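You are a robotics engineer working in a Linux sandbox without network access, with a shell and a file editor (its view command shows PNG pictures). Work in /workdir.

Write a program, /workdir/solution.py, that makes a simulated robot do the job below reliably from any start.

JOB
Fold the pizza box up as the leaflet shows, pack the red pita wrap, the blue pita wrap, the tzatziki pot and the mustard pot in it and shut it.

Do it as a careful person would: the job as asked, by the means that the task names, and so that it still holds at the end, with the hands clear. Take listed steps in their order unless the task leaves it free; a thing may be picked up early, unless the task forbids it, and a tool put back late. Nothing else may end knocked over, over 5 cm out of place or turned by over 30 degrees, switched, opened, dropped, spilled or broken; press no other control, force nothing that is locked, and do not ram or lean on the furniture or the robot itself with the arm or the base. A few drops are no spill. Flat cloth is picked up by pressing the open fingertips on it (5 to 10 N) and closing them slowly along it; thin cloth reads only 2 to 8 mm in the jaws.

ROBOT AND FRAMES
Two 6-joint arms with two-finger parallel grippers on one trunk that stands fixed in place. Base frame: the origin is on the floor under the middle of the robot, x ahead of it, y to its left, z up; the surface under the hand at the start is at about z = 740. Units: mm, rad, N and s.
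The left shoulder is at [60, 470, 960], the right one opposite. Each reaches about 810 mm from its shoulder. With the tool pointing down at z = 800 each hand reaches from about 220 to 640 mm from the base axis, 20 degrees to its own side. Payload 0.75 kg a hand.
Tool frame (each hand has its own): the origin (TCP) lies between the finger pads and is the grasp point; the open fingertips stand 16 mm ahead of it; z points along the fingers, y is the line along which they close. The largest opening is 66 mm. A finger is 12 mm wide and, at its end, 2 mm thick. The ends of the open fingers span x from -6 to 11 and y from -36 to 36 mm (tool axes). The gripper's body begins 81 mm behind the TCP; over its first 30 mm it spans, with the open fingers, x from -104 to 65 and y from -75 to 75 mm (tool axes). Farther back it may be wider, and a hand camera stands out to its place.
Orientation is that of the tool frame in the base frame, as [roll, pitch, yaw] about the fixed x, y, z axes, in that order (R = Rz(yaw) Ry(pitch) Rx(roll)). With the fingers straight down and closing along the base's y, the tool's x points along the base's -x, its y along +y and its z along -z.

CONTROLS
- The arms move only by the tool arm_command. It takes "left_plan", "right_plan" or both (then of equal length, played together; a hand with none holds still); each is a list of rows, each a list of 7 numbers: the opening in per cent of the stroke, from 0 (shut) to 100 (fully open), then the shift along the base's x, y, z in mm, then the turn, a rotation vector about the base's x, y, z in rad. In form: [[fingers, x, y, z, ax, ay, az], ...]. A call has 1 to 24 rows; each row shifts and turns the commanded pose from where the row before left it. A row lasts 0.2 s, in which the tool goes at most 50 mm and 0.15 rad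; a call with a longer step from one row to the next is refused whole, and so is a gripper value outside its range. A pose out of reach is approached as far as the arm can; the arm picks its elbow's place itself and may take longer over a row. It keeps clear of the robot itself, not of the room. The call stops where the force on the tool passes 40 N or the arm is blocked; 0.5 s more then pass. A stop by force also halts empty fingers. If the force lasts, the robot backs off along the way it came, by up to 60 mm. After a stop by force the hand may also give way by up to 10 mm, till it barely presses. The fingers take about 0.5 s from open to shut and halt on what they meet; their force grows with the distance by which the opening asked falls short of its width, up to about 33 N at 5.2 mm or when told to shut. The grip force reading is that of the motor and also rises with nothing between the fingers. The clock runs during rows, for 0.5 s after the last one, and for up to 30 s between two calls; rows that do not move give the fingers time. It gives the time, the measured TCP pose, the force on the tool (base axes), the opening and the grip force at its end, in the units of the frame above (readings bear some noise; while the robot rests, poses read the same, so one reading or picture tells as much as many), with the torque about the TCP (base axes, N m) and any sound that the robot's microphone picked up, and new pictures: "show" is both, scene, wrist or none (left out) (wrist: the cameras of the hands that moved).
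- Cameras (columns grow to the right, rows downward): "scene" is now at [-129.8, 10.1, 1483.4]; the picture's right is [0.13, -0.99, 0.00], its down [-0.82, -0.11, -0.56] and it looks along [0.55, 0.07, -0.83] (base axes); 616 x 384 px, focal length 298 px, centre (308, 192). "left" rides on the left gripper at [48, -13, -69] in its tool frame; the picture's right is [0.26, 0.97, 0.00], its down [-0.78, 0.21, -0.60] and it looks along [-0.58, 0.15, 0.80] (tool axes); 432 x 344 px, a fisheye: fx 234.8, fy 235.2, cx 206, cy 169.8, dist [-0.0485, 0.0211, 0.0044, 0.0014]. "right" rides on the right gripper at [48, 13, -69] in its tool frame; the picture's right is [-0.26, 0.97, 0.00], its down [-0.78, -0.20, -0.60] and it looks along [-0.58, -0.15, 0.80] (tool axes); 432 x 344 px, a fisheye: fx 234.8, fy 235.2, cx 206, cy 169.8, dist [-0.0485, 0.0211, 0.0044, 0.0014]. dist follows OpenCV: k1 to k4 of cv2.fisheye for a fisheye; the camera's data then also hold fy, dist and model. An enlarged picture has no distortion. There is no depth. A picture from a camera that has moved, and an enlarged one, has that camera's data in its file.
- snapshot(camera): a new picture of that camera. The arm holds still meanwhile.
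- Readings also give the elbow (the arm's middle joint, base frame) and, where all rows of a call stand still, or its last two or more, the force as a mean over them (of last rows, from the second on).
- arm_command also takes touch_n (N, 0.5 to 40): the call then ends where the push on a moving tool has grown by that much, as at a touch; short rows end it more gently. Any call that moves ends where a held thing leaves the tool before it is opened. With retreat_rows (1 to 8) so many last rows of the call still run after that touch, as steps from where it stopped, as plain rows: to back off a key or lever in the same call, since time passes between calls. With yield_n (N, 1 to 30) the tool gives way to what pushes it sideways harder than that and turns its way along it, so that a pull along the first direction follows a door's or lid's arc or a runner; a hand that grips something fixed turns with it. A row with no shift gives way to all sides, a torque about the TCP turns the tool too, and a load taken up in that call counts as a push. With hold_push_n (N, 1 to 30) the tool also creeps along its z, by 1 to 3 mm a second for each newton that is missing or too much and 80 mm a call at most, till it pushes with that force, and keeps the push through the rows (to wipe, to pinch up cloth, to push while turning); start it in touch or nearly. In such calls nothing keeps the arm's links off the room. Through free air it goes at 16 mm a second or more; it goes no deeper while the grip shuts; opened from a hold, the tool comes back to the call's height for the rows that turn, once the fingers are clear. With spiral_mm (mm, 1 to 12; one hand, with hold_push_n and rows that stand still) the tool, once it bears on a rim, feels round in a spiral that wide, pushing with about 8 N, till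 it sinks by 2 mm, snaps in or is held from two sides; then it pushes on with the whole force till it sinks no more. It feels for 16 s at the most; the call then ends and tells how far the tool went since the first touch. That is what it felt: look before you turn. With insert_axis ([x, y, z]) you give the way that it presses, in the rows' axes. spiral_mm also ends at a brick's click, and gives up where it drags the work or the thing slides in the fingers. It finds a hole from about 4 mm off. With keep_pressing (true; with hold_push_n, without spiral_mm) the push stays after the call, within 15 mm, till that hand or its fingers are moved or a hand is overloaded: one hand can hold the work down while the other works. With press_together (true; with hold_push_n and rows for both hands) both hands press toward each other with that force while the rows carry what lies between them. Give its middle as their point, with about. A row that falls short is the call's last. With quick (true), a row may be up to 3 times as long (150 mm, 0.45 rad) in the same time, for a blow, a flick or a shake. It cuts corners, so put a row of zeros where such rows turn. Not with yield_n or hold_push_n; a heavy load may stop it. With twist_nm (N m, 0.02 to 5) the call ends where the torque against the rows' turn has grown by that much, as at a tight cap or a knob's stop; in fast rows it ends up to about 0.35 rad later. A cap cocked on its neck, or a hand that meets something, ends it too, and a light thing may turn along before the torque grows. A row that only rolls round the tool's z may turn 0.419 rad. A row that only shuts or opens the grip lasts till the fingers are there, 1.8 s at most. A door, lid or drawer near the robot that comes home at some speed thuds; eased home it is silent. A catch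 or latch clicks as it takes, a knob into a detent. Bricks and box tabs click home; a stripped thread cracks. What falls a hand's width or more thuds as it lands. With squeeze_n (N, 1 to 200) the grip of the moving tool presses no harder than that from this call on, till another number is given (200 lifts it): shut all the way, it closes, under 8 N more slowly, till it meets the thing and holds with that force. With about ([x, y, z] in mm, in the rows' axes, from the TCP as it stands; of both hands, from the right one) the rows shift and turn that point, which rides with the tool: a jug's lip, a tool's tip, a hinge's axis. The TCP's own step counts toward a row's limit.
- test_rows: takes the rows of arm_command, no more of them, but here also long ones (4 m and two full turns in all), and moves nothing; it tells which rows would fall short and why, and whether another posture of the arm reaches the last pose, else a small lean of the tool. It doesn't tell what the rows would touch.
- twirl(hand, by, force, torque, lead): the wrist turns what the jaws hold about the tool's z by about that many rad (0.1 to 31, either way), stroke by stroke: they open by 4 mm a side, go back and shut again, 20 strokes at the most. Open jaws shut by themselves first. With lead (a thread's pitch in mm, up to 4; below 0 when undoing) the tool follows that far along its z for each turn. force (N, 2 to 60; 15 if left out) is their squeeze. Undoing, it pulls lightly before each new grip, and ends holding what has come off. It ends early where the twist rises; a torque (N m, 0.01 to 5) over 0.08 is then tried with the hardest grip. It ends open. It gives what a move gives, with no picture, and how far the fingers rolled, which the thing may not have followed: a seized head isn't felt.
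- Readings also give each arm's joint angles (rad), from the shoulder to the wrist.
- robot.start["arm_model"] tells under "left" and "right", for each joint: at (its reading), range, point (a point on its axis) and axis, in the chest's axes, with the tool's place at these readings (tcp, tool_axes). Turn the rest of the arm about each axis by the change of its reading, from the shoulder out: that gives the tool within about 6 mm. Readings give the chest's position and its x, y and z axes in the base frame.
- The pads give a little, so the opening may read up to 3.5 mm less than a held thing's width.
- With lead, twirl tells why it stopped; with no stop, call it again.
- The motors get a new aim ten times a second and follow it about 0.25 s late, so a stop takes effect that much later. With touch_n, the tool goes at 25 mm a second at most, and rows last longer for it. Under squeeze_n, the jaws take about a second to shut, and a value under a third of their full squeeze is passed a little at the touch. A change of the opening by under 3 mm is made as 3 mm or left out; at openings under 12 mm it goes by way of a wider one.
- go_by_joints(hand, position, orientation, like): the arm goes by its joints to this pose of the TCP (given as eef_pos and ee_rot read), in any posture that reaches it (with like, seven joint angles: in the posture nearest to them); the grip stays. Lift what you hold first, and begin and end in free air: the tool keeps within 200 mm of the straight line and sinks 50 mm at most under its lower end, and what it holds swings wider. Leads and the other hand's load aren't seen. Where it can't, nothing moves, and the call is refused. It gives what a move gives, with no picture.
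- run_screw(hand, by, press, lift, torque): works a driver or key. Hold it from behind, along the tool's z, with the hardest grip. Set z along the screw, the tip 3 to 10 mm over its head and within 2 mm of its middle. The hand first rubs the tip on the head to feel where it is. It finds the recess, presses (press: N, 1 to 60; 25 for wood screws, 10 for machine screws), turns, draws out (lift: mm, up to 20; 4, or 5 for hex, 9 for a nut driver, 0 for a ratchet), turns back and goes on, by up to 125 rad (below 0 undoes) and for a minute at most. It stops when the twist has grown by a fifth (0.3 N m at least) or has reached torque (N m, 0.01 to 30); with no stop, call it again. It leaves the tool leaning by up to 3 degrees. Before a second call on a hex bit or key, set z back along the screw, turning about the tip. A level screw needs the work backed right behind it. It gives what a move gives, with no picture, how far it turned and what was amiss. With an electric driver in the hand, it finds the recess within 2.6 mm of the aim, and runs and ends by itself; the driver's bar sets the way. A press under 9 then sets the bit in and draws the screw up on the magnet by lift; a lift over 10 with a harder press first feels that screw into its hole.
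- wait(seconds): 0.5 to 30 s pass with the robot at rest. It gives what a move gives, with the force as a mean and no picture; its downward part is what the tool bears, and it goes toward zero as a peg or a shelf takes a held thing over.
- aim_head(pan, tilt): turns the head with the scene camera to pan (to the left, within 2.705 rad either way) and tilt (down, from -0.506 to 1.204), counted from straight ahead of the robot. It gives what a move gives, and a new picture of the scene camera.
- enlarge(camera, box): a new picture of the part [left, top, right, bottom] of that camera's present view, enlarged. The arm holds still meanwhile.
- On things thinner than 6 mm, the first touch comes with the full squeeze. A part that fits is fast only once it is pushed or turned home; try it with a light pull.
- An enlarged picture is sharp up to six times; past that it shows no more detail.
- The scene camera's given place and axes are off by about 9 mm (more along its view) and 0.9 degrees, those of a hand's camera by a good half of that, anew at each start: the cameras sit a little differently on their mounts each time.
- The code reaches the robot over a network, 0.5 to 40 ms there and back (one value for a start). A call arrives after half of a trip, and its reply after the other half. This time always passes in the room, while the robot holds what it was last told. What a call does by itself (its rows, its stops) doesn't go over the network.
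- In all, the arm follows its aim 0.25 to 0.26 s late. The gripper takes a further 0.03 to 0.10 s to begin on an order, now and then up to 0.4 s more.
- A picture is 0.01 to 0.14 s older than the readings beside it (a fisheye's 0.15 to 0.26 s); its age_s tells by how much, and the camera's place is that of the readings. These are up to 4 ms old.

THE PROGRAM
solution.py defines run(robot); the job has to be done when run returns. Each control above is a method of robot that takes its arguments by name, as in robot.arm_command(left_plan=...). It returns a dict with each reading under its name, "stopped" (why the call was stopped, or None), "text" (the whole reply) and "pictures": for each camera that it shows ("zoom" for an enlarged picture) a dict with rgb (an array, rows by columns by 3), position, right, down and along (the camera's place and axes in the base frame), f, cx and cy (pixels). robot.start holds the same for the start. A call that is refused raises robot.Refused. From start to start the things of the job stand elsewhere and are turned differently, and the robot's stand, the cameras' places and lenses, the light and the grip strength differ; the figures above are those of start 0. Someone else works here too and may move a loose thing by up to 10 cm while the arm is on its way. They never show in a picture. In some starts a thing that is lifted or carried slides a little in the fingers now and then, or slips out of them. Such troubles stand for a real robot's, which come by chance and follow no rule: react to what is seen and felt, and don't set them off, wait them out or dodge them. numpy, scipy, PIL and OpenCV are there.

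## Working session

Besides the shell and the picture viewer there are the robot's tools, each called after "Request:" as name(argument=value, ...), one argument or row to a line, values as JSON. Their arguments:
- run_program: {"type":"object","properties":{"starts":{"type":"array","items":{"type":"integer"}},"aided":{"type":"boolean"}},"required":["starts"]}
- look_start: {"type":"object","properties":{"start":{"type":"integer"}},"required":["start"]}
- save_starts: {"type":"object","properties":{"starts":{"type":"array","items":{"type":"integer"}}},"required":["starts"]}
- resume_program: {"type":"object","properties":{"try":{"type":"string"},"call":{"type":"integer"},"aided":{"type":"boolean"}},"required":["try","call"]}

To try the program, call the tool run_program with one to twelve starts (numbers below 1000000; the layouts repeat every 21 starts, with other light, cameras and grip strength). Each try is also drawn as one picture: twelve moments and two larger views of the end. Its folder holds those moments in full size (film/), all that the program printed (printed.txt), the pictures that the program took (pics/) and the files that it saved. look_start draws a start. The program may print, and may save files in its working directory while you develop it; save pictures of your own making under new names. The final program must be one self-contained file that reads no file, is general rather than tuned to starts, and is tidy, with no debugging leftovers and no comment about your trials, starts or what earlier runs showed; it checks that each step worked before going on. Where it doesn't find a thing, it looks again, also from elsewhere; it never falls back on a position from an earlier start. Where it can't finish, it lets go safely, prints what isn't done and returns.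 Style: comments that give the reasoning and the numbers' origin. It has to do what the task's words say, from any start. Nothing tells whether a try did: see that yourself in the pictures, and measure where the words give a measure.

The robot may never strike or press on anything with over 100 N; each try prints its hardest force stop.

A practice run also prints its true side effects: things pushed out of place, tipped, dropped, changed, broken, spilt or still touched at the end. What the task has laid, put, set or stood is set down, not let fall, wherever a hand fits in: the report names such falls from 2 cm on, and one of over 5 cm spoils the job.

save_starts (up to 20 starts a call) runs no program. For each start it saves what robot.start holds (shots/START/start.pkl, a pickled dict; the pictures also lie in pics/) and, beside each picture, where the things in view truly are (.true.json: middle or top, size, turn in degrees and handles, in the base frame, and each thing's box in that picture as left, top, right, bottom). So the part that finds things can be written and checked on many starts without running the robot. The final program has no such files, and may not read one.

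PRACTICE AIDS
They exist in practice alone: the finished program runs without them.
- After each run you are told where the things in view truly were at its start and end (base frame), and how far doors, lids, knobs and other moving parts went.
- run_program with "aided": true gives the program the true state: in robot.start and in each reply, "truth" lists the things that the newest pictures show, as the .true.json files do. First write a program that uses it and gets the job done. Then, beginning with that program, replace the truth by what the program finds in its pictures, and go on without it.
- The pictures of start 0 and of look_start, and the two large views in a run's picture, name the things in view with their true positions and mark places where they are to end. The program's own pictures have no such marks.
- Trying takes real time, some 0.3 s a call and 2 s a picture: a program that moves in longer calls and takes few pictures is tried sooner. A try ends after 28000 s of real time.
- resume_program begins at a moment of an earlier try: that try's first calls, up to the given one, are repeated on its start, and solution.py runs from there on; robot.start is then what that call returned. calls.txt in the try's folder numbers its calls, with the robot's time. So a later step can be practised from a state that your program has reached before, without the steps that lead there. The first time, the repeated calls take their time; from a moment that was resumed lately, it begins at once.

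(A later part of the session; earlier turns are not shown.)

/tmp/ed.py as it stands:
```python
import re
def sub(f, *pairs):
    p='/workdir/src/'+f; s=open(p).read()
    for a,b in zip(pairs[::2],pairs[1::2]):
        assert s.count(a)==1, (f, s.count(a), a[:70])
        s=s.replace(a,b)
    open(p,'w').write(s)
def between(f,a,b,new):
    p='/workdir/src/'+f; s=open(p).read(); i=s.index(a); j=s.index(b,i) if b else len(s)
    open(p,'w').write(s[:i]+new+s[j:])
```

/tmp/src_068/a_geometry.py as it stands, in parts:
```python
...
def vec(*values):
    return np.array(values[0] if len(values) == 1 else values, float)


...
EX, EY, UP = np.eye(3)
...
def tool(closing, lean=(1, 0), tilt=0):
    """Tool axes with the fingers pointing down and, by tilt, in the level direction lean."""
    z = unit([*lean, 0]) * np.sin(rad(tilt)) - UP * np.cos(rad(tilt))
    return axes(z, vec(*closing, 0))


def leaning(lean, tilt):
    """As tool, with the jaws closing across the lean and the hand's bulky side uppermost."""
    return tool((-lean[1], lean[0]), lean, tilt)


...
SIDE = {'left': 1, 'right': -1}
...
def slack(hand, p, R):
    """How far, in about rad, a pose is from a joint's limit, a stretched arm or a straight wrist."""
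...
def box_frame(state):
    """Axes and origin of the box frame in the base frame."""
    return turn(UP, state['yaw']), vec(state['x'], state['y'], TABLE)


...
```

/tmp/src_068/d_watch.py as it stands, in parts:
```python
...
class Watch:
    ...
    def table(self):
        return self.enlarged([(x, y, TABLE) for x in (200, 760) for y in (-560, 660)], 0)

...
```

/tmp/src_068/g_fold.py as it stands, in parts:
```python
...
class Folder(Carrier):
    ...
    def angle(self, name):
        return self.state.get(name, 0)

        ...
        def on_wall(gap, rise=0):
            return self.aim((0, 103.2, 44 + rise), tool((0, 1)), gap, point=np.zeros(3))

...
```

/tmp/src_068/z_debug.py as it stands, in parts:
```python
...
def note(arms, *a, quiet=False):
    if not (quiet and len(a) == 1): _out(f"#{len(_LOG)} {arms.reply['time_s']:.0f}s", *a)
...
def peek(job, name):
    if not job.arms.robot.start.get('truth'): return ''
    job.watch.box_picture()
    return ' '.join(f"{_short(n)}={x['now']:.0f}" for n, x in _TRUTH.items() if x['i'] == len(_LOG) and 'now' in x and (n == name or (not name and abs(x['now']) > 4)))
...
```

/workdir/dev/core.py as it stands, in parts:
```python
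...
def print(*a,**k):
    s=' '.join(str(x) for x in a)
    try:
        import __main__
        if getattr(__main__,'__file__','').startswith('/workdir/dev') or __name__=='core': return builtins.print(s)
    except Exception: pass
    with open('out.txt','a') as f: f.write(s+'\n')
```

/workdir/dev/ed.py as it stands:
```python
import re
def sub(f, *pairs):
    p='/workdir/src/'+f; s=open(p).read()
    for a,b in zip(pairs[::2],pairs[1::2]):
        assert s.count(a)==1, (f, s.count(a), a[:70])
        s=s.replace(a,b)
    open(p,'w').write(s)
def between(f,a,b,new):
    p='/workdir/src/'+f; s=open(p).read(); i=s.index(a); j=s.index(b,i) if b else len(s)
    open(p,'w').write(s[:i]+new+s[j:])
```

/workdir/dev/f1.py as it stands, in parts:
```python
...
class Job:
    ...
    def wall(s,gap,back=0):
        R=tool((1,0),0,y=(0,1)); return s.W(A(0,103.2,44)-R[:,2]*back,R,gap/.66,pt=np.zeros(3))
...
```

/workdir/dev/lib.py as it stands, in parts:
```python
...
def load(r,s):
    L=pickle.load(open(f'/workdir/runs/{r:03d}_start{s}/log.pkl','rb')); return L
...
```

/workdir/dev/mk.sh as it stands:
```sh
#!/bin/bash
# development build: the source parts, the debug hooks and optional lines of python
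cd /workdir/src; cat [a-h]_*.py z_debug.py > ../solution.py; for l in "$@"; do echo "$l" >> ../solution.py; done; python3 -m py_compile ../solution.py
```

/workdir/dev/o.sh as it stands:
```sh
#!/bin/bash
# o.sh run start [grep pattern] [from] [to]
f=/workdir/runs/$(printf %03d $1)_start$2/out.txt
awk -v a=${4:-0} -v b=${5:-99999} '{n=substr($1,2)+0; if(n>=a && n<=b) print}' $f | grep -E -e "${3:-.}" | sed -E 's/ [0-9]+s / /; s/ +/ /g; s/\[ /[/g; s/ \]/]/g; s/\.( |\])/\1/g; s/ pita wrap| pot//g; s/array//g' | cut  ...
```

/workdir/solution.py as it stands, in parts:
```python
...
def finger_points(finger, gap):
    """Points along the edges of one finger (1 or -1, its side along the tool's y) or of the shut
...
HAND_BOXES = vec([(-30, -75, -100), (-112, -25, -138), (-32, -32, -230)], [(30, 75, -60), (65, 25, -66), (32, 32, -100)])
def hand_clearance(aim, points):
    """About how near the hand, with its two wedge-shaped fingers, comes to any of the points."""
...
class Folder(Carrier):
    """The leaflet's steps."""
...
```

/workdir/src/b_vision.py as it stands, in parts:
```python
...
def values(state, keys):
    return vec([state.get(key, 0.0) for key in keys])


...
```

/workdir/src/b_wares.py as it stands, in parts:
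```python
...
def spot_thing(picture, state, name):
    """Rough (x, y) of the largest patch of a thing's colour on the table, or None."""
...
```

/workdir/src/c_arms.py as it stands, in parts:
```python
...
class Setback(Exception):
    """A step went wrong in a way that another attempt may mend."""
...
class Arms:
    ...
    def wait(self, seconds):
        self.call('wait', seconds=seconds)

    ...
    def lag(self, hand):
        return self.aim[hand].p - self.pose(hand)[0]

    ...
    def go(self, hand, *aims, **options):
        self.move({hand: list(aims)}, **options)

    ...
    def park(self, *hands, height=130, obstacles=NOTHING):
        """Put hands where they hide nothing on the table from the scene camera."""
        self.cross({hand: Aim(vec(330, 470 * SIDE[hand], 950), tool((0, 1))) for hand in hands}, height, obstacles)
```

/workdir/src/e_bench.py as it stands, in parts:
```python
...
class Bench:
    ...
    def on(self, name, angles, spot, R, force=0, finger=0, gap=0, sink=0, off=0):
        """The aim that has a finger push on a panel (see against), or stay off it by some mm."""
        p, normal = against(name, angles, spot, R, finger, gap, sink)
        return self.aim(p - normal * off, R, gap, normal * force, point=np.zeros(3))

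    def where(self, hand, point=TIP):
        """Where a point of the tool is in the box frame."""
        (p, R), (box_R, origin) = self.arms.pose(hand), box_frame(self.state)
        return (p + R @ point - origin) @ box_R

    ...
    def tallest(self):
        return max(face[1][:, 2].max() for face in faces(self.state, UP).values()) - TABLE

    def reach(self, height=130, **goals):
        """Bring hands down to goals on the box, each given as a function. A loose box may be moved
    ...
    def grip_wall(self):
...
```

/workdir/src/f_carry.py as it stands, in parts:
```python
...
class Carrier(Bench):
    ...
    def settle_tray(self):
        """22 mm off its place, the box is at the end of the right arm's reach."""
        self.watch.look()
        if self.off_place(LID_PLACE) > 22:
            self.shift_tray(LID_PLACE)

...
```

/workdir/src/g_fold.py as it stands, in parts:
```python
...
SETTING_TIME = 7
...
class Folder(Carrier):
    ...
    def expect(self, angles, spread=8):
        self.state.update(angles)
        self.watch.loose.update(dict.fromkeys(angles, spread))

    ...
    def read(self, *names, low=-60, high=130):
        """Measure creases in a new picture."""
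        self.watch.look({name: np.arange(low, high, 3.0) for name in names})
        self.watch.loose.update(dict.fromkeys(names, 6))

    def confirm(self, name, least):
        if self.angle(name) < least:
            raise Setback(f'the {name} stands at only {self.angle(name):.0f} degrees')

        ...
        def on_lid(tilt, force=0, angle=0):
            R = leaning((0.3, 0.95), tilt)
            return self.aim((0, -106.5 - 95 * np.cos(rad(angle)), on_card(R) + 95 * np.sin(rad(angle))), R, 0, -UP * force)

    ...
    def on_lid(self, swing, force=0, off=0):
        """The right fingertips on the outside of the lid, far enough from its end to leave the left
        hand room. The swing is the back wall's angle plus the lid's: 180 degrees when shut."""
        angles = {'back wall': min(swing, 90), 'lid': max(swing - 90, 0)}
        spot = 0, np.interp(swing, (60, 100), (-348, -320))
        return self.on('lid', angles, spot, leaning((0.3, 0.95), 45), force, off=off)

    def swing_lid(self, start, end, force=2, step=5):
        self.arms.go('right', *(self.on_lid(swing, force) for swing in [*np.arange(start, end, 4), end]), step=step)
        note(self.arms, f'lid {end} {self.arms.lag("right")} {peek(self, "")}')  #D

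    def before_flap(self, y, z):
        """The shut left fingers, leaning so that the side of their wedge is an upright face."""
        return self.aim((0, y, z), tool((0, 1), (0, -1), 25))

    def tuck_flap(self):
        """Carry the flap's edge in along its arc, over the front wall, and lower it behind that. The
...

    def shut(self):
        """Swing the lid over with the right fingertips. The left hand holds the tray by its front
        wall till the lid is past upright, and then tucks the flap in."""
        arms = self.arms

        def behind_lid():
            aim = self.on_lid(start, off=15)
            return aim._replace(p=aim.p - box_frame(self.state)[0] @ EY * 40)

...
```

```bash
cd /workdir && bash dev/o.sh 72 16 | sed -E 's/ (Nwing|Wtop|Fwall|Iwall|Fwing|Nside|Fside|FFear|NFear)=[0-9]+//g'; cat runs/072_start16/printed.txt
```

```text
#1005 == shut the lid
#1006 look! [413.8 81.9 1] q=0.73 [1.8 3.9 -0] Bwall=22 lid=1/-2
#1007 look [413.8 81.5 0.8] q=0.75 [1.8 3.5 -0.2]
#1009 look [414.3 80.6 0.3] q=0.71 [2.3 2.6 -0.7]
#1013 wall grip 8.4
#1014 look [413.4 79.4 1] q=0.75 [1.4 2.4 -0]
#1022 lid 120 [-0.8 3 -0.6] Lflap=73 lid=29 Bwall=90
#1026 lid 159 [-0.1 3.1 2.2] Lflap=73 lid=70 Bwall=90
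#1029 lid 172 [-0.3 3.5 2.1] Lflap=62 lid=83 Bwall=90
#1031 lid 179 [-2.7 0.7 -8.1] Lflap=36 lid=87 Bwall=90
#1032 lid pressed [2.9 57.2 67] Lflap=36 lid=87 Bwall=90
#1037 SETBACK shut the lid the lid does not stay down
#1038 == shut the lid
#1039 look! [416 82.9 1.7] q=0.74 [4 4.9 0.7] Bwall=51 lid=51
#1041 look [416 82.9 1.7] q=0.74 [4 4.9 0.7] Lflap=70/58
#1047 lid 159 [-9 -4.2 -38.3] Lflap=58 lid=59 FBear=117 NBear=117 Bwall=74
#1051 tuck [-6.4 -9.3 -0.7] Lflap=133 lid=74 Bwall=75
#1053 tucked [-8.3 -17.1 10.9] [-17.5 3.2 -33.7] Lflap=136 lid=72 Bwall=82
#1057 lid 179 [-2.4 -2.8 -9.5] Lflap=48 lid=88 Bwall=88
#1058 lid pressed [2.5 60.8 68.4] Lflap=48 lid=88 Bwall=88
#1064 look! [416 82.9 1.7] q=0.21 [-12 -51.1 -3.3] lid=92
#1066 look! [429 141 5.7] q=0.46 [1 7 0.7] lid=92
#1066 SETBACK shut the lid the box is not to be seen as expected
#1067 == shut the lid
#1068 look! [429 141 5.7] q=0.50 [1 7 0.7] Bwall=88 lid=92
#1070 look! [429 138 5.7] q=0.51 [1 4 0.7] Bwall=88 lid=92
#1070 SETBACK shut the lid the box is not to be seen as expected
#1071 == shut the lid
#1072 look! [429 138 5.7] q=0.50 [1 4 0.7] Bwall=88 lid=92
#1074 look! [429 138 5.7] q=0.51 [1 4 0.7] Bwall=88 lid=92
#1074 SETBACK shut the lid the box is not to be seen as expected
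shut the lid: the lid does not stay down
shut the lid: the box is not to be seen as expected
shut the lid: the box is not to be seen as expected
shut the lid: the box is not to be seen as expected
Not done: shut the lid
```

```bash
cd /workdir && python3 - <<'E'
f='/workdir/src/g_fold.py'
src=open(f).read()
i=src.index("    def shut(self):")
new='''    def raise_lid(self):
        """Swing the lid up for the first time, while the left hand holds the tray by its front wall.
        The lid's crease is fresh and stiff, so the back wall stands up before it gives."""
        def behind_lid():
            aim = self.on_lid(start, off=15)
            return aim._replace(p=aim.p - box_frame(self.state)[0] @ EY * 40)

        arms, start = self.arms, self.angle('back wall') + self.angle('lid')
        self.settle_tray()
        self.grip_wall()
        self.reach(self.tallest() + 45, right=behind_lid)
        arms.go('right', self.on_lid(start, off=15), step=8)
        self.swing_lid(start, 120, 1, 10)
        # The hand leaves low and outwards, since the flap now hangs over it.
        arms.go('left', *[self.on_wall(30)] * 3, self.on_wall(30, 38), self.before_flap(160, 70),
                step=10, squeeze_n=200)
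        self.swing_lid(120, 159)

    def regain_lid(self):
        """Take up a lid that has sprung back. Both creases now give alike, and a back wall that lags
        sets the wings down on the ears; so the push starts just above it and slides out later."""
        def at(share, spot=-176, force=2, off=0):
            angles = dict(zip(('back wall', 'lid'), start + share * (vec(90, 69) - start)))
            return self.on('lid', angles, (0, spot), leaning((0.3, 0.95), 58 - 13 * share), force, off=off)

        start = values(self.state, ('back wall', 'lid'))
        self.reach(self.tallest() + 45, right=lambda: at(0, force=0, off=25))
        self.arms.go('right', *(at(share) for share in np.linspace(0, 1, 8)), step=3)
        note(self.arms, f'regained {self.arms.lag("right")} {peek(self, "")}')  #D
        self.arms.go('right', at(1, -320), step=6)
        note(self.arms, f'slid {self.arms.lag("right")} {peek(self, "")}')  #D

    def shut(self):
        arms = self.arms
        self.read('back wall', 'lid', low=-3, high=94)
        (self.raise_lid if self.angle('lid') < 20 else self.regain_lid)()
        self.held_at = 'right'
        # This is where the lid springs to if it gets loose.
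        self.expect({'back wall': 54, 'lid': 54})
        for _ in range(3):
            if SKIP and SKIP.pop(): arms.park('left'); self.swing_lid(159, 172)  #D
            else:  #D
             self.tuck_flap()
            self.swing_lid(172, 179, step=4)
            # A flap that stays outside holds the fingertips 8 mm up.
            if arms.lag('right')[2] > -4.5:
                break
            arms.go('right', self.on_lid(170), self.on_lid(155), self.on_lid(159, 2), step=5)
        else:
            raise Setback('the flap does not go in')
        arms.go('right', *[self.on_lid(180, 6)] * 4)
        arms.wait(SETTING_TIME)
        note(arms, f'lid pressed {self.where("right")} {peek(self, "")}')  #D
        arms.go('right', *(self.on_lid(swing) for swing in range(180, 99, -10)), step=8)
        self.held_at = None
        arms.park(*SIDE, height=260)
        arms.wait(10)
        if spot_thing(self.watch.table(), self.state, 'tzatziki pot') is not None:
            raise Setback('the lid does not stay down')
        self.expect({'back wall': 88, 'lid': 92}, 2)
        self.read('lid', low=30, high=96)
        angles(arms, 'END')  #D
        self.confirm('lid', 84)
'''
src=src[:i]+new
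open(f,'w').write(src)
E
bash dev/mk.sh "RESUME=('072_start16',1038)"
```

```text
(no output)
```

Request:
resume_program(
  try="072_start16",
  call=1038,
  aided=true,
)

```text
start 16: the program ran to its end; ended at 1769 s after 29 calls; force stops 0; side effects: none; picture: runs/073_start16/film.png
truly, at the start (base frame, mm): pizza box middle [381.0, 103.0, 741.0], turned -164.0 degrees; red pita wrap middle [288.0, 561.0, 757.0], turned -142.0 degrees; pizza box inside top [381.0, 101.0, 743.0], turned -164.0 degrees; blue pita wrap middle [472.0, -403.0, 757.0], turned 158.0 degrees; tzatziki pot middle [270.0, 373.0, 756.0], turned -76.0 degrees; mustard pot middle [293.0, -365.0, 756.0], turned -3.0 degrees; pizza box right back ear middle [296.0, -58.0, 741.0], turned to 0.0 degrees (shut 90.0, open 0.0); pizza box right lid wing middle [342.0, -180.0, 741.0], turned to 0.0 degrees (shut 90.0, open 0.0); pizza box left front ear middle [465.0, 265.0, 741.0], turned to -0.0 degrees (shut 90.0, open 0.0); pizza box back wall middle [418.0, -23.0, 741.0], turned to -0.0 degrees (shut 90.0, open 0.0); pizza box lid middle [453.0, -144.0, 741.0], turned to 0.0 degrees (shut 90.0, open 0.0); pizza box inner wall middle [329.0, 282.0, 741.0], turned to 0.0 degrees (shut 90.0, open 0.0); pizza box wall top middle [337.0, 256.0, 741.0], turned to 0.0 degrees (shut 90.0, open 0.0); pizza box front wall middle [344.0, 229.0, 741.0], turned to -0.0 degrees (shut 90.0, open 0.0); pizza box right side middle [260.0, 68.0, 741.0], turned to 0.0 degrees (shut 90.0, open 0.0); pizza box left side middle [502.0, 138.0, 741.0], turned to 0.0 degrees (shut 90.0, open 0.0)
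truly, at the end (base frame, mm): pizza box middle [415.0, 82.0, 741.0], turned -178.0 degrees; red pita wrap middle [468.0, 86.0, 760.0], turned 2.0 degrees; pizza box inside top [415.0, 80.0, 743.0], turned -178.0 degrees; blue pita wrap middle [363.0, 77.0, 760.0], turned 2.0 degrees; tzatziki pot middle [413.0, 121.0, 759.0], turned 18.0 degrees; mustard pot middle [416.0, 37.0, 759.0], turned -127.0 degrees; pizza box wall top middle [412.0, 186.0, 791.0], turned to 81.7 degrees (shut 90.0, open 0.0); pizza box front wall middle [412.0, 189.0, 766.0], turned to 89.5 degrees (shut 90.0, open 0.0); pizza box inner wall middle [412.0, 182.0, 767.0], turned to 97.3 degrees (shut 90.0, open 0.0); pizza box lid flap middle [412.0, 177.0, 764.0], turned to 85.5 degrees (shut 90.0, open 0.0)
truly, parts that move: pizza box right back ear turns from 90 (shut) to 0 (open) degrees: 0 at the start, 0 to 90 on the way, 89.6 at the end; pizza box right lid wing turns from 90 (shut) to 0 (open) degrees: 0 at the start, 0 to 102.5 on the way, 101.9 at the end; pizza box left front ear turns from 90 (shut) to 0 (open) degrees: -0 at the start, -0 to -0 on the way, -0 at the end; pizza box back wall turns from 90 (shut) to 0 (open) degrees: -0 at the start, -0 to 90.5 on the way, 87.6 at the end; pizza box lid turns from 90 (shut) to 0 (open) degrees: 0 at the start, -2 to 94.2 on the way, 94.2 at the end; pizza box inner wall turns from 90 (shut) to 0 (open) degrees: 0 at the start, 0 to 97.4 on the way, 97.3 at the end; pizza box wall top turns from 90 (shut) to 0 (open) degrees: 0 at the start, 0 to 83.1 on the way, 81.7 at the end; pizza box front wall turns from 90 (shut) to 0 (open) degrees: -0 at the start, -0 to 89.7 on the way, 89.5 at the end
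```

```bash
cd /workdir && bash dev/o.sh 73 16 | sed -E 's/ (Nwing|Wtop|Fwall|Iwall|Fwing|Nside|Fside|FFear|NFear)=[0-9]+//g'
```

```text
#1038 == shut the lid
#1039 look! [416 82.9 1.7] q=0.75 [4 4.9 0.7] Bwall=51 lid=51
#1041 look [416 82.8 1.7] q=0.69 [4 4.8 0.7] Lflap=70/58
#1046 regained [-3.5 1.7 -0.3] Lflap=58 lid=68 Bwall=90 FBear=90 NBear=90
#1048 slid [-0.2 2.3 4.6] Lflap=58 lid=71 Bwall=88
#1052 tuck [-0.5 -2.2 0.8] Lflap=105 lid=79 Bwall=86
#1054 tucked [-0.7 -1.7 2.7] [-1.9 2.4 2.6] Lflap=98 lid=87 Bwall=87
#1058 lid 179 [-1.5 1.5 1.3] Lflap=86 lid=93 Bwall=88
#1061 lid pressed [1 56.4 54.2] Lflap=86 lid=94 Bwall=88
#1067 look! [417.8 86.7 2] q=0.90 [2.8 4.7 -0] lid=96 Lflap=70/86
#1067 END Lflap=86
```

```bash
cd /workdir && cat dev/mockall.sh dev/mock2.py; nproc
```

```text
cd /workdir; (python3 dev/mock2.py "range(0,11)" > /tmp/m1 2>&1 & python3 dev/mock2.py "range(11,21)" > /tmp/m2 2>&1; wait); cat /tmp/m1 /tmp/m2 | uniq | sed -e 's/ pita wrap//g; s/ pot//g; s/\(\.[0-9]\)[0-9]\{4,\}/\1/; s/ hands 50//; s/ clear True//; s/ things 50//' | tr -s ' ' | tr '\n' ';' | sed 's/;\([0-9]\)/\n\1/g' | cut -c1-330
"""dry run of solution.py on a perfect fake robot"""
import sys,pickle,types,time,os
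os.chdir('/tmp'); src=open('/workdir/solution.py').read(); exec(src)
LAY=pickle.load(open('/workdir/dev/lay.pkl','rb'))
def record(*a): pass
V=len(sys.argv)>2
def note(arms,*a,quiet=False):
    if a[0] in ('==',): G['step']=a[1]
    if a[0]=='SETBACK' or (V and a[0]=='aside') or (a[0]==' wrist' and (V or abs(a[3][0])>25 or a[3][1] or a[4]<150)): print('  ',*a[:5])
peek=wrist_check=truth_of=angles=lambda *a:''
dump=mark=lambda *a:None
G={}
class R_:
    Refused=KeyError
    start=pickle.load(open('/workdir/shots/0/start.pkl','rb'))
def call(self,control,**k):
    G['calls']+=1; G['t']+=.5+.2*max([len(v) for n,v in k.items() if n.endswith('plan')]+[0])+k.get('seconds',0); self.clicks=2*(G['step']=='latch the tabs'); return {'stopped':None,'text':''}
Arms.call=call
_pose=Arms.pose; Arms.pose=lambda s,h:_pose(s,h) if s.aim[h].p is None else s.aim[h][:2]
Arms.gap=lambda s,h:(45 if G.get('job') and G['job'].carried else max(s.aim[h].gap,55*(sys._getframe(1).f_code.co_name=='pry'))) if h in s.aim else 66
_rows=Arms.rows_to
def rows_to(s,h,goal,n):
    r=_rows(s,h,goal,n); o='left' if h=='right' else 'right'; a=s.aim[o]
    pts=vec([HAND_CORNERS[i]*(1-k)+HAND_CORNERS[j]*k for i in range(21) for j in range(i+1) for k in (0,.5)])@a.R.T+a.p
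    J=G['job']; things=[put_at(whole(n),p) for n,p in J.places.items() if not (G['step'].endswith(n) or G['step']=='make room')]
    w=G['worst'].setdefault(G['step'],[9,99,True,99]); w[0]=min(w[0],slack(h,goal.p,goal.R)); w[1]=min(w[1],hand_clearance(goal,pts)); w[2]&=bool(min(surroundings(goal.p,goal.R))>0)
    if things: w[3]=min(w[3],hand_clearance(goal,np.vstack(things)))
    return r
Arms.rows_to=rows_to
def look(s,creases=(),**k):
    if sys._getframe(1).f_code.co_name=='drag':
        f=sys._getframe(1).f_locals; P=f['place']
        if 'share' in f and f['longest']>=5: k=.2*f['share']/(1-.8*f['share']); s.state.update(zip(('x','y','yaw'),(1-k)*values(s.state,('x','y','yaw'))+k*vec(P.x,P.y,0)))
    for n in creases: s.state[n]=max(s.state.get(n,0),35 if sys._getframe(2).f_code.co_name=='pry' else 0)
Watch.look=look; Watch.aim_head=lambda *a:None; Watch.table=Watch.from_hand=lambda *a:None
def survey(s): b=G['L']['pizza box']; s.state.update(x=b['centre'][0],y=b['centre'][1],yaw=b['yaw']%360-180)
Watch.survey=survey
def find(s,n,o): t=G['L'][n]; s.places.setdefault(n,vec(*t['centre'][:2],t['yaw']+90))
Carrier.find=find; fit_thing=lambda p,s,n,near:(near,1)
def table_top(*a): return filled([to_cells(vec((235,-515),(800,-515),(800,650),(235,650)))],MAP_SIZE)
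_init=Folder.__init__
def init(s,r): G['job']=None; _init(s,r); G['job']=s
Folder.__init__=init
for k in eval(sys.argv[1]):
    G.update(L=LAY[k],calls=0,t=0,worst={},step='start'); t0=time.time(); print(k); run(R_())
    for n,w in G['worst'].items():
        if V or w[0]<.02 or w[1]<8 or not w[2] or w[3]<2: print(f'     {n}: slack {w[0]:.2f} hands {w[1]:.0f} clear {w[2]} things {w[3]:.0f}')
    if V: print('   calls',G['calls'],'t',round(G['t']),'cpu',round(time.time()-t0))
2
```

```bash
cd /workdir && python3 - <<'E'
s=open('dev/mock2.py').read()
s=s.replace("55*(sys._getframe(1).f_code.co_name=='pry'))","{'pry':55,'grip_wall':8}.get(sys._getframe(1).f_code.co_name,0))")
s=s.replace("Carrier.find=find;","Carrier.find=find; spot_thing=lambda *a:None;")
open('dev/mock2.py','w').write(s)
E
bash dev/mk.sh; time bash dev/mockall.sh
```

```text
0; wrist red left (10, -15) 93.0; lift the near side: slack 0.33 clear False; shut the lid: slack 0.22 hands 0 things 15
1; wrist red left (-25, -15) 49.5; make room: slack 0.09 clear False things 99; lift the near side: slack 0.36 clear False; shut the lid: slack 0.22 hands 0 things 15
2; wrist red left (0, -20) 67.4; lift the near side: slack 0.33 clear False; shut the lid: slack 0.22 hands 0 things 15
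3; lift the near side: slack 0.33 clear False; shut the lid: slack 0.22 hands 0 things 15
4; lift the near side: slack 0.33 clear False; shut the lid: slack 0.22 hands 0 things 15
5; lift the near side: slack 0.33 clear False; shut the lid: slack 0.22 hands 0 things 15
6; lift the near side: slack 0.33 clear False; shut the lid: slack 0.22 hands 0 things 15
7; lift the near side: slack 0.33 clear False; shut the lid: slack 0.22 hands 0 things 15
8; wrist blue right (20, 0) 146.3; lift the near side: slack 0.33 clear False; shut the lid: slack 0.22 hands 0 things 15
9; lift the near side: slack 0.33 clear False; shut the lid: slack 0.22 hands 0 things 15
10; wrist tzatziki left (45, 0) 178.0; lift the near side: slack 0.33 clear False; pack the tzatziki: slack 0.12 clear False things 21; shut the lid: slack 0.22 hands 0 things 15
11; lift the near side: slack 0.34 clear False; pack the mustard: slack 0.12 clear False things 12; shut the lid: slack 0.22 hands 0 things 15
12; wrist red left (10, 5) 159.8; lift the near side: slack 0.33 clear False; pack the mustard: slack 0.12 clear False things 12; shut the lid: slack 0.22 hands 0 things 15
13; lift the near side: slack 0.33 clear False; shut the lid: slack 0.22 hands 0 things 15
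14; lift the near side: slack 0.33 clear False; shut the lid: slack 0.22 hands 0 things 15
15; lift the near side: slack 0.33 clear False; shut the lid: slack 0.22 hands 0 things 15
16; lift the near side: slack 0.33 clear False; shut the lid: slack 0.22 hands 0 things 15
17; lift the near side: slack 0.33 clear False; shut the lid: slack 0.22 hands 0 things 15
18; lift the near side: slack 0.33 clear False; shut the lid: slack 0.22 hands 0 things 15
19; wrist blue right (-30, -20) -84.9; lift the near side: slack 0.33 clear False; pack the blue: slack 0.06 clear False things 10; shut the lid: slack 0.22 hands 0 things 15
20; lift the near side: slack 0.33 clear False; shut the lid: slack 0.22 hands 0 things 15;
real	2m21.531s
user	4m28.501s
sys	0m0.154s
```

```bash
cd /workdir && cat > /tmp/hc.py <<'E'
import os; os.chdir('/tmp'); exec(open('/workdir/solution.py').read())
import pickle
class R_:
    Refused=KeyError
    start=pickle.load(open('/workdir/shots/0/start.pkl','rb'))
J=Folder(R_()); J.state.update(x=413,y=80,yaw=0)
def pts(a):
    P=np.vstack([vec(list(product(*[np.linspace(l,h,9) for l,h in zip(lo,hi)]))) for lo,hi in zip(*HAND_BOXES)]+[finger_points(0,0)])
    return P@a.R.T+a.p
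for sw in (120,140,159,165,172):
    print(sw,[round(hand_clearance(J.on_lid(sw),pts(J.before_flap(y,z)))) for y,z in ((160,70),(135,100),(114,64),(91,57))], round(hand_clearance(J.on_lid(sw),pts(J.on_wall(30,38)))))
a=J.before_flap(91,57); print(a.R.round(2))
E
python3 /tmp/hc.py
```

```text
120 [50, 50, 50, 50] 47
140 [50, 50, 47, 26] 5
159 [50, 36, 41, 18] 0
165 [50, 22, 32, 21] 0
172 [43, 15, 16, 7] 0
[[-1.   0.   0. ]
 [ 0.   0.9 -0.4]
 [ 0.  -0.4 -0.9]]
```

```bash
cd /workdir && cat >> /tmp/hc.py <<'E'
for X in (-60,-45,-30,0,30,45):
    f=lambda y,z: J.aim((X,y,z),tool((0,1),(0,-1),25))
    print(X,[round(hand_clearance(J.on_lid(sw),pts(f(y,z)))) for sw,y,z in ((159,91,57),(168,91,57),(172,96,57),(172,110,62))], slack('left',*f(91,57)[:2]))
E
python3 /tmp/hc.py | tail -6
```

```text
-60 [18, 10, 9, 15] 0.36840021648268867
-45 [18, 11, 9, 15] 0.39621781954344043
-30 [18, 14, 9, 15] 0.42454435107981
0 [18, 15, 9, 15] 0.4830775029883107
30 [26, 21, 15, 21] 0.5448016242917906
45 [30, 24, 18, 24] 0.5771741987469325
```

```bash
cd /workdir && python3 - <<'E'
exec(open('/workdir/dev/ed.py').read())
sub('g_fold.py','''        """The shut left fingers, leaning so that the side of their wedge is an upright face."""
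        return self.aim((0, y, z), tool((0, 1), (0, -1), 25))''','''        """The shut left fingers, leaning so that the side of their wedge is an upright face, and
        30 mm off the middle to miss the right hand's camera."""
        return self.aim((30, y, z), tool((0, 1), (0, -1), 25))''')
E
bash dev/mk.sh
```

```text
(no output)
```

Request:
run_program(
  starts=[7,15,2,6,10,0,1,19,11,12],
  aided=true,
)

```text
start 7: the program ran to its end; ended at 1510 s after 858 calls; force stops 0; side effects: none; picture: runs/074_start7/film.png
truly, at the start (base frame, mm): pizza box middle [437.0, 201.0, 741.0], turned -180.0 degrees; red pita wrap middle [302.0, 510.0, 757.0], turned 10.0 degrees; pizza box inside top [437.0, 200.0, 743.0], turned -180.0 degrees; blue pita wrap middle [550.0, -339.0, 757.0], turned -33.0 degrees; tzatziki pot middle [401.0, 487.0, 756.0], turned -160.0 degrees; mustard pot middle [278.0, -373.0, 756.0], turned -106.0 degrees; pizza box front wall middle [436.0, 333.0, 741.0], turned to -0.0 degrees (shut 90.0, open 0.0); pizza box wall top middle [436.0, 361.0, 741.0], turned to 0.0 degrees (shut 90.0, open 0.0); pizza box inner wall middle [436.0, 388.0, 741.0], turned to 0.0 degrees (shut 90.0, open 0.0); pizza box left front ear middle [562.0, 334.0, 741.0], turned to -0.0 degrees (shut 90.0, open 0.0); pizza box left side middle [563.0, 202.0, 741.0], turned to 0.0 degrees (shut 90.0, open 0.0); pizza box right front ear middle [310.0, 333.0, 741.0], turned to -0.0 degrees (shut 90.0, open 0.0); pizza box right side middle [310.0, 201.0, 741.0], turned to 0.0 degrees (shut 90.0, open 0.0); pizza box right lid wing middle [321.0, -60.0, 741.0], turned to 0.0 degrees (shut 90.0, open 0.0); pizza box right back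 ear middle [311.0, 70.0, 741.0], turned to 0.0 degrees (shut 90.0, open 0.0); pizza box back wall middle [437.0, 70.0, 741.0], turned to -0.0 degrees (shut 90.0, open 0.0)
truly, at the end (base frame, mm): pizza box middle [412.0, 76.0, 741.0], turned 180.0 degrees; red pita wrap middle [466.0, 77.0, 760.0], turned -180.0 degrees; pizza box inside top [412.0, 74.0, 743.0], turned 180.0 degrees; blue pita wrap middle [359.0, 82.0, 760.0], turned 0.0 degrees; tzatziki pot middle [416.0, 118.0, 759.0], turned 95.0 degrees; mustard pot middle [414.0, 32.0, 759.0], turned -37.0 degrees; pizza box wall top middle [413.0, 179.0, 791.0], turned to 87.2 degrees (shut 90.0, open 0.0); pizza box front wall middle [413.0, 183.0, 766.0], turned to 89.4 degrees (shut 90.0, open 0.0); pizza box inner wall middle [413.0, 176.0, 767.0], turned to 92.0 degrees (shut 90.0, open 0.0); pizza box lid flap middle [413.0, 171.0, 764.0], turned to 85.5 degrees (shut 90.0, open 0.0)
truly, parts that move: pizza box front wall turns from 90 (shut) to 0 (open) degrees: -0 at the start, -0.2 to 90.6 on the way, 89.4 at the end; pizza box wall top turns from 90 (shut) to 0 (open) degrees: 0 at the start, -0.5 to 97.1 on the way, 87.2 at the end; pizza box inner wall turns from 90 (shut) to 0 (open) degrees: 0 at the start, -0.3 to 109.8 on the way, 92 at the end; pizza box left front ear turns from 90 (shut) to 0 (open) degrees: -0 at the start, -78.9 to 135.5 on the way, 89.6 at the end; pizza box left side turns from 90 (shut) to 0 (open) degrees: 0 at the start, 0 to 161.3 on the way, 89.6 at the end; pizza box right front ear turns from 90 (shut) to 0 (open) degrees: -0 at the start, -71.5 to 130 on the way, 89.6 at the end; pizza box right side turns from 90 (shut) to 0 (open) degrees: 0 at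 the start, 0 to 158.6 on the way, 89.6 at the end; pizza box right lid wing turns from 90 (shut) to 0 (open) degrees: 0 at the start, 0 to 172 on the way, 101.9 at the end
pack the red pita wrap: stopped in row 16 (left hand): the held thing left the tool; the commanded pose is now the measured one
pack the blue pita wrap: the box is not to be seen as expected

start 15: the program ran to its end; ended at 1244 s after 711 calls; force stops 0; side effects: none; picture: runs/074_start15/film.png
truly, at the start (base frame, mm): pizza box middle [387.0, 89.0, 741.0], turned -173.0 degrees; red pita wrap middle [630.0, 296.0, 757.0], turned -109.0 degrees; pizza box inside top [387.0, 87.0, 743.0], turned -173.0 degrees; blue pita wrap middle [484.0, -448.0, 757.0], turned -135.0 degrees; tzatziki pot middle [394.0, 420.0, 756.0], turned -174.0 degrees; mustard pot middle [276.0, -344.0, 756.0], turned 5.0 degrees; pizza box front wall middle [371.0, 219.0, 741.0], turned to -0.0 degrees (shut 90.0, open 0.0); pizza box wall top middle [368.0, 247.0, 741.0], turned to 0.0 degrees (shut 90.0, open 0.0); pizza box inner wall middle [364.0, 274.0, 741.0], turned to 0.0 degrees (shut 90.0, open 0.0); pizza box left front ear middle [496.0, 236.0, 741.0], turned to -0.0 degrees (shut 90.0, open 0.0); pizza box right front ear middle [246.0, 205.0, 741.0], turned to -0.0 degrees (shut 90.0, open 0.0); pizza box left side middle [512.0, 104.0, 741.0], turned to 0.0 degrees (shut 90.0, open 0.0); pizza box right side middle [261.0, 74.0, 741.0], turned to 0.0 degrees (shut 90.0, open 0.0); pizza box right back ear middle [277.0, -56.0, 741.0], turned to 0.0 degrees (shut 90.0, open 0.0); pizza box back wall middle [402.0, -41.0, 741.0], turned to -0.0 degrees (shut 90.0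, open 0.0); pizza box right lid wing middle [302.0, -184.0, 741.0], turned to 0.0 degrees (shut 90.0, open 0.0)
truly, at the end (base frame, mm): pizza box middle [412.0, 78.0, 741.0], turned -176.0 degrees; red pita wrap middle [536.0, 83.0, 761.0], turned -177.0 degrees; pizza box inside top [412.0, 77.0, 743.0], turned -176.0 degrees; blue pita wrap middle [484.0, -448.0, 757.0], turned -135.0 degrees; tzatziki pot middle [298.0, 429.0, 756.0], turned 177.0 degrees; mustard pot middle [292.0, -397.0, 756.0], turned -17.0 degrees; pizza box lid flap middle [433.0, -242.0, 886.0], turned to 72.2 degrees (shut 90.0, open 0.0); light bulb middle [150.0, 670.0, 1060.0], turned 90.0 degrees; pizza box right lid wing middle [334.0, -158.0, 835.0], turned to 102.0 degrees (shut 90.0, open 0.0); pizza box wall top middle [406.0, 182.0, 791.0], turned to 87.2 degrees (shut 90.0, open 0.0); pizza box front wall middle [406.0, 185.0, 766.0], turned to 89.4 degrees (shut 90.0, open 0.0); pizza box inner wall middle [406.0, 178.0, 767.0], turned to 91.9 degrees (shut 90.0, open 0.0); pizza box lid middle [427.0, -158.0, 817.0], turned to -1.8 degrees (shut 90.0, open 0.0); pizza box left lid wing middle [520.0, -146.0, 835.0], turned to 101.9 degrees (shut 90.0, open 0.0); leaflet middle [694.0, -286.0, 873.0], turned -93.0 degrees; battery charger middle [320.0, 880.0, 839.0], turned -180.0 degrees
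truly, parts that move: pizza box front wall turns from 90 (shut) to 0 (open) degrees: -0 at the start, -0.2 to 90.6 on the way, 89.4 at the end; pizza box wall top turns from 90 (shut) to 0 (open) degrees: 0 at the start, -0.1 to 97.4 on the way, 87.2 at the end; pizza box inner wall turns from 90 (shut) to 0 (open) degrees: 0 at the start, -0.2 to 109.5 on the way, 91.9 at the end; pizza box left front ear turns from 90 (shut) to 0 (open) degrees: -0 at the start, -78.9 to 136.1 on the way, 89.6 at the end; pizza box right front ear turns from 90 (shut) to 0 (open) degrees: -0 at the start, -76 to 129.2 on the way, 89.6 at the end; pizza box left side turns from 90 (shut) to 0 (open) degrees: 0 at the start, 0 to 161.2 on the way, 91.6 at the end; pizza box right side turns from 90 (shut) to 0 (open) degrees: 0 at the start, 0 to 160.1 on the way, 90.2 at the end; pizza box right back ear turns from 90 (shut) to 0 (open) degrees: 0 at the start, -76 to 150.1 on the way, 87.3 at the end
fold the near back ear: stopped in row 18 (left hand): the arm was blocked (hand on something outside); the commanded pose is now the measured one
fold the back wall: the tipped stands at only 5 degrees
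pack the red pita wrap: the box is not to be seen as expected
pack the red pita wrap: the box is not to be seen as expected
pack the red pita wrap: the box is not to be seen as expected
pack the red pita wrap: the box is not to be seen as expected
Not done: pack the red pita wrap, pack the blue pita wrap, pack the tzatziki pot, pack the mustard pot, shut the lid

start 2: the program ran to its end; ended at 1349 s after 804 calls; force stops 0; side effects: none; picture: runs/074_start2/film.png
truly, at the start (base frame, mm): pizza box middle [432.0, 38.0, 741.0], turned -177.0 degrees; red pita wrap middle [688.0, 358.0, 757.0], turned 0.0 degrees; pizza box inside top [432.0, 36.0, 743.0], turned -177.0 degrees; blue pita wrap middle [560.0, -423.0, 757.0], turned 117.0 degrees; tzatziki pot middle [402.0, 380.0, 756.0], turned 49.0 degrees; mustard pot middle [391.0, -440.0, 756.0], turned 33.0 degrees; pizza box front wall middle [424.0, 169.0, 741.0], turned to -0.0 degrees (shut 90.0, open 0.0); pizza box wall top middle [422.0, 197.0, 741.0], turned to -0.0 degrees (shut 90.0, open 0.0); pizza box inner wall middle [421.0, 224.0, 741.0], turned to 0.0 degrees (shut 90.0, open 0.0); pizza box right front ear middle [298.0, 163.0, 741.0], turned to -0.0 degrees (shut 90.0, open 0.0); pizza box right lid wing middle [332.0, -229.0, 741.0], turned to 0.0 degrees (shut 90.0, open 0.0); pizza box lid middle [448.0, -219.0, 741.0], turned to 0.0 degrees (shut 90.0, open 0.0); pizza box right back ear middle [314.0, -100.0, 741.0], turned to 0.0 degrees (shut 90.0, open 0.0); pizza box right side middle [306.0, 30.0, 741.0], turned to 0.0 degrees (shut 90.0, open 0.0); pizza box back wall middle [440.0, -93.0, 741.0], turned to -0.0 degrees (shut 90.0, open 0.0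); pizza box left front ear middle [550.0, 178.0, 741.0], turned to -0.0 degrees (shut 90.0, open 0.0)
truly, at the end (base frame, mm): pizza box middle [408.0, 100.0, 741.0], turned -180.0 degrees; red pita wrap middle [463.0, 106.0, 760.0], turned -1.0 degrees; pizza box inside top [408.0, 99.0, 743.0], turned -180.0 degrees; blue pita wrap middle [560.0, -423.0, 757.0], turned 117.0 degrees; tzatziki pot middle [527.0, 432.0, 756.0], turned 2.0 degrees; mustard pot middle [391.0, -440.0, 756.0], turned 33.0 degrees; pizza box lid flap middle [409.0, -239.0, 855.0], turned to 73.4 degrees (shut 90.0, open 0.0); light bulb middle [200.0, 670.0, 1060.0], turned 90.0 degrees; light bulb middle [120.0, 670.0, 1060.0], turned 90.0 degrees; pizza box wall top middle [408.0, 204.0, 791.0], turned to 88.9 degrees (shut 90.0, open 0.0); pizza box front wall middle [408.0, 207.0, 766.0], turned to 89.4 degrees (shut 90.0, open 0.0); pizza box inner wall middle [408.0, 200.0, 767.0], turned to 90.3 degrees (shut 90.0, open 0.0); pizza box right lid wing middle [316.0, -142.0, 817.0], turned to 102.4 degrees (shut 90.0, open 0.0); pizza box lid middle [408.0, -146.0, 798.0], turned to -1.9 degrees (shut 90.0, open 0.0); pizza box left lid wing middle [503.0, -142.0, 817.0], turned to 97.0 degrees (shut 90.0, open 0.0); pizza box right side middle [306.0, 100.0, 766.0], turned to 89.8 degrees (shut 90.0, open 0.0)
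truly, parts that move: pizza box front wall turns from 90 (shut) to 0 (open) degrees: -0 at the start, -0.2 to 90.6 on the way, 89.4 at the end; pizza box wall top turns from 90 (shut) to 0 (open) degrees: -0 at the start, -0.6 to 98.2 on the way, 88.9 at the end; pizza box inner wall turns from 90 (shut) to 0 (open) degrees: 0 at the start, -1.4 to 109.5 on the way, 90.3 at the end; pizza box right front ear turns from 90 (shut) to 0 (open) degrees: -0 at the start, -74.2 to 129.9 on the way, 89.6 at the end; pizza box right lid wing turns from 90 (shut) to 0 (open) degrees: 0 at the start, 0 to 172 on the way, 102.4 at the end; pizza box lid turns from 90 (shut) to 0 (open) degrees: 0 at the start, -1.9 to 1.6 on the way, -1.9 at the end; pizza box right back ear turns from 90 (shut) to 0 (open) degrees: 0 at the start, -74.2 to 147.9 on the way, 86.6 at the end; pizza box right side turns from 90 (shut) to 0 (open) degrees: 0 at the start, 0 to 159.5 on the way, 89.8 at the end
fold the back wall: the tipped stands at only 1 degrees
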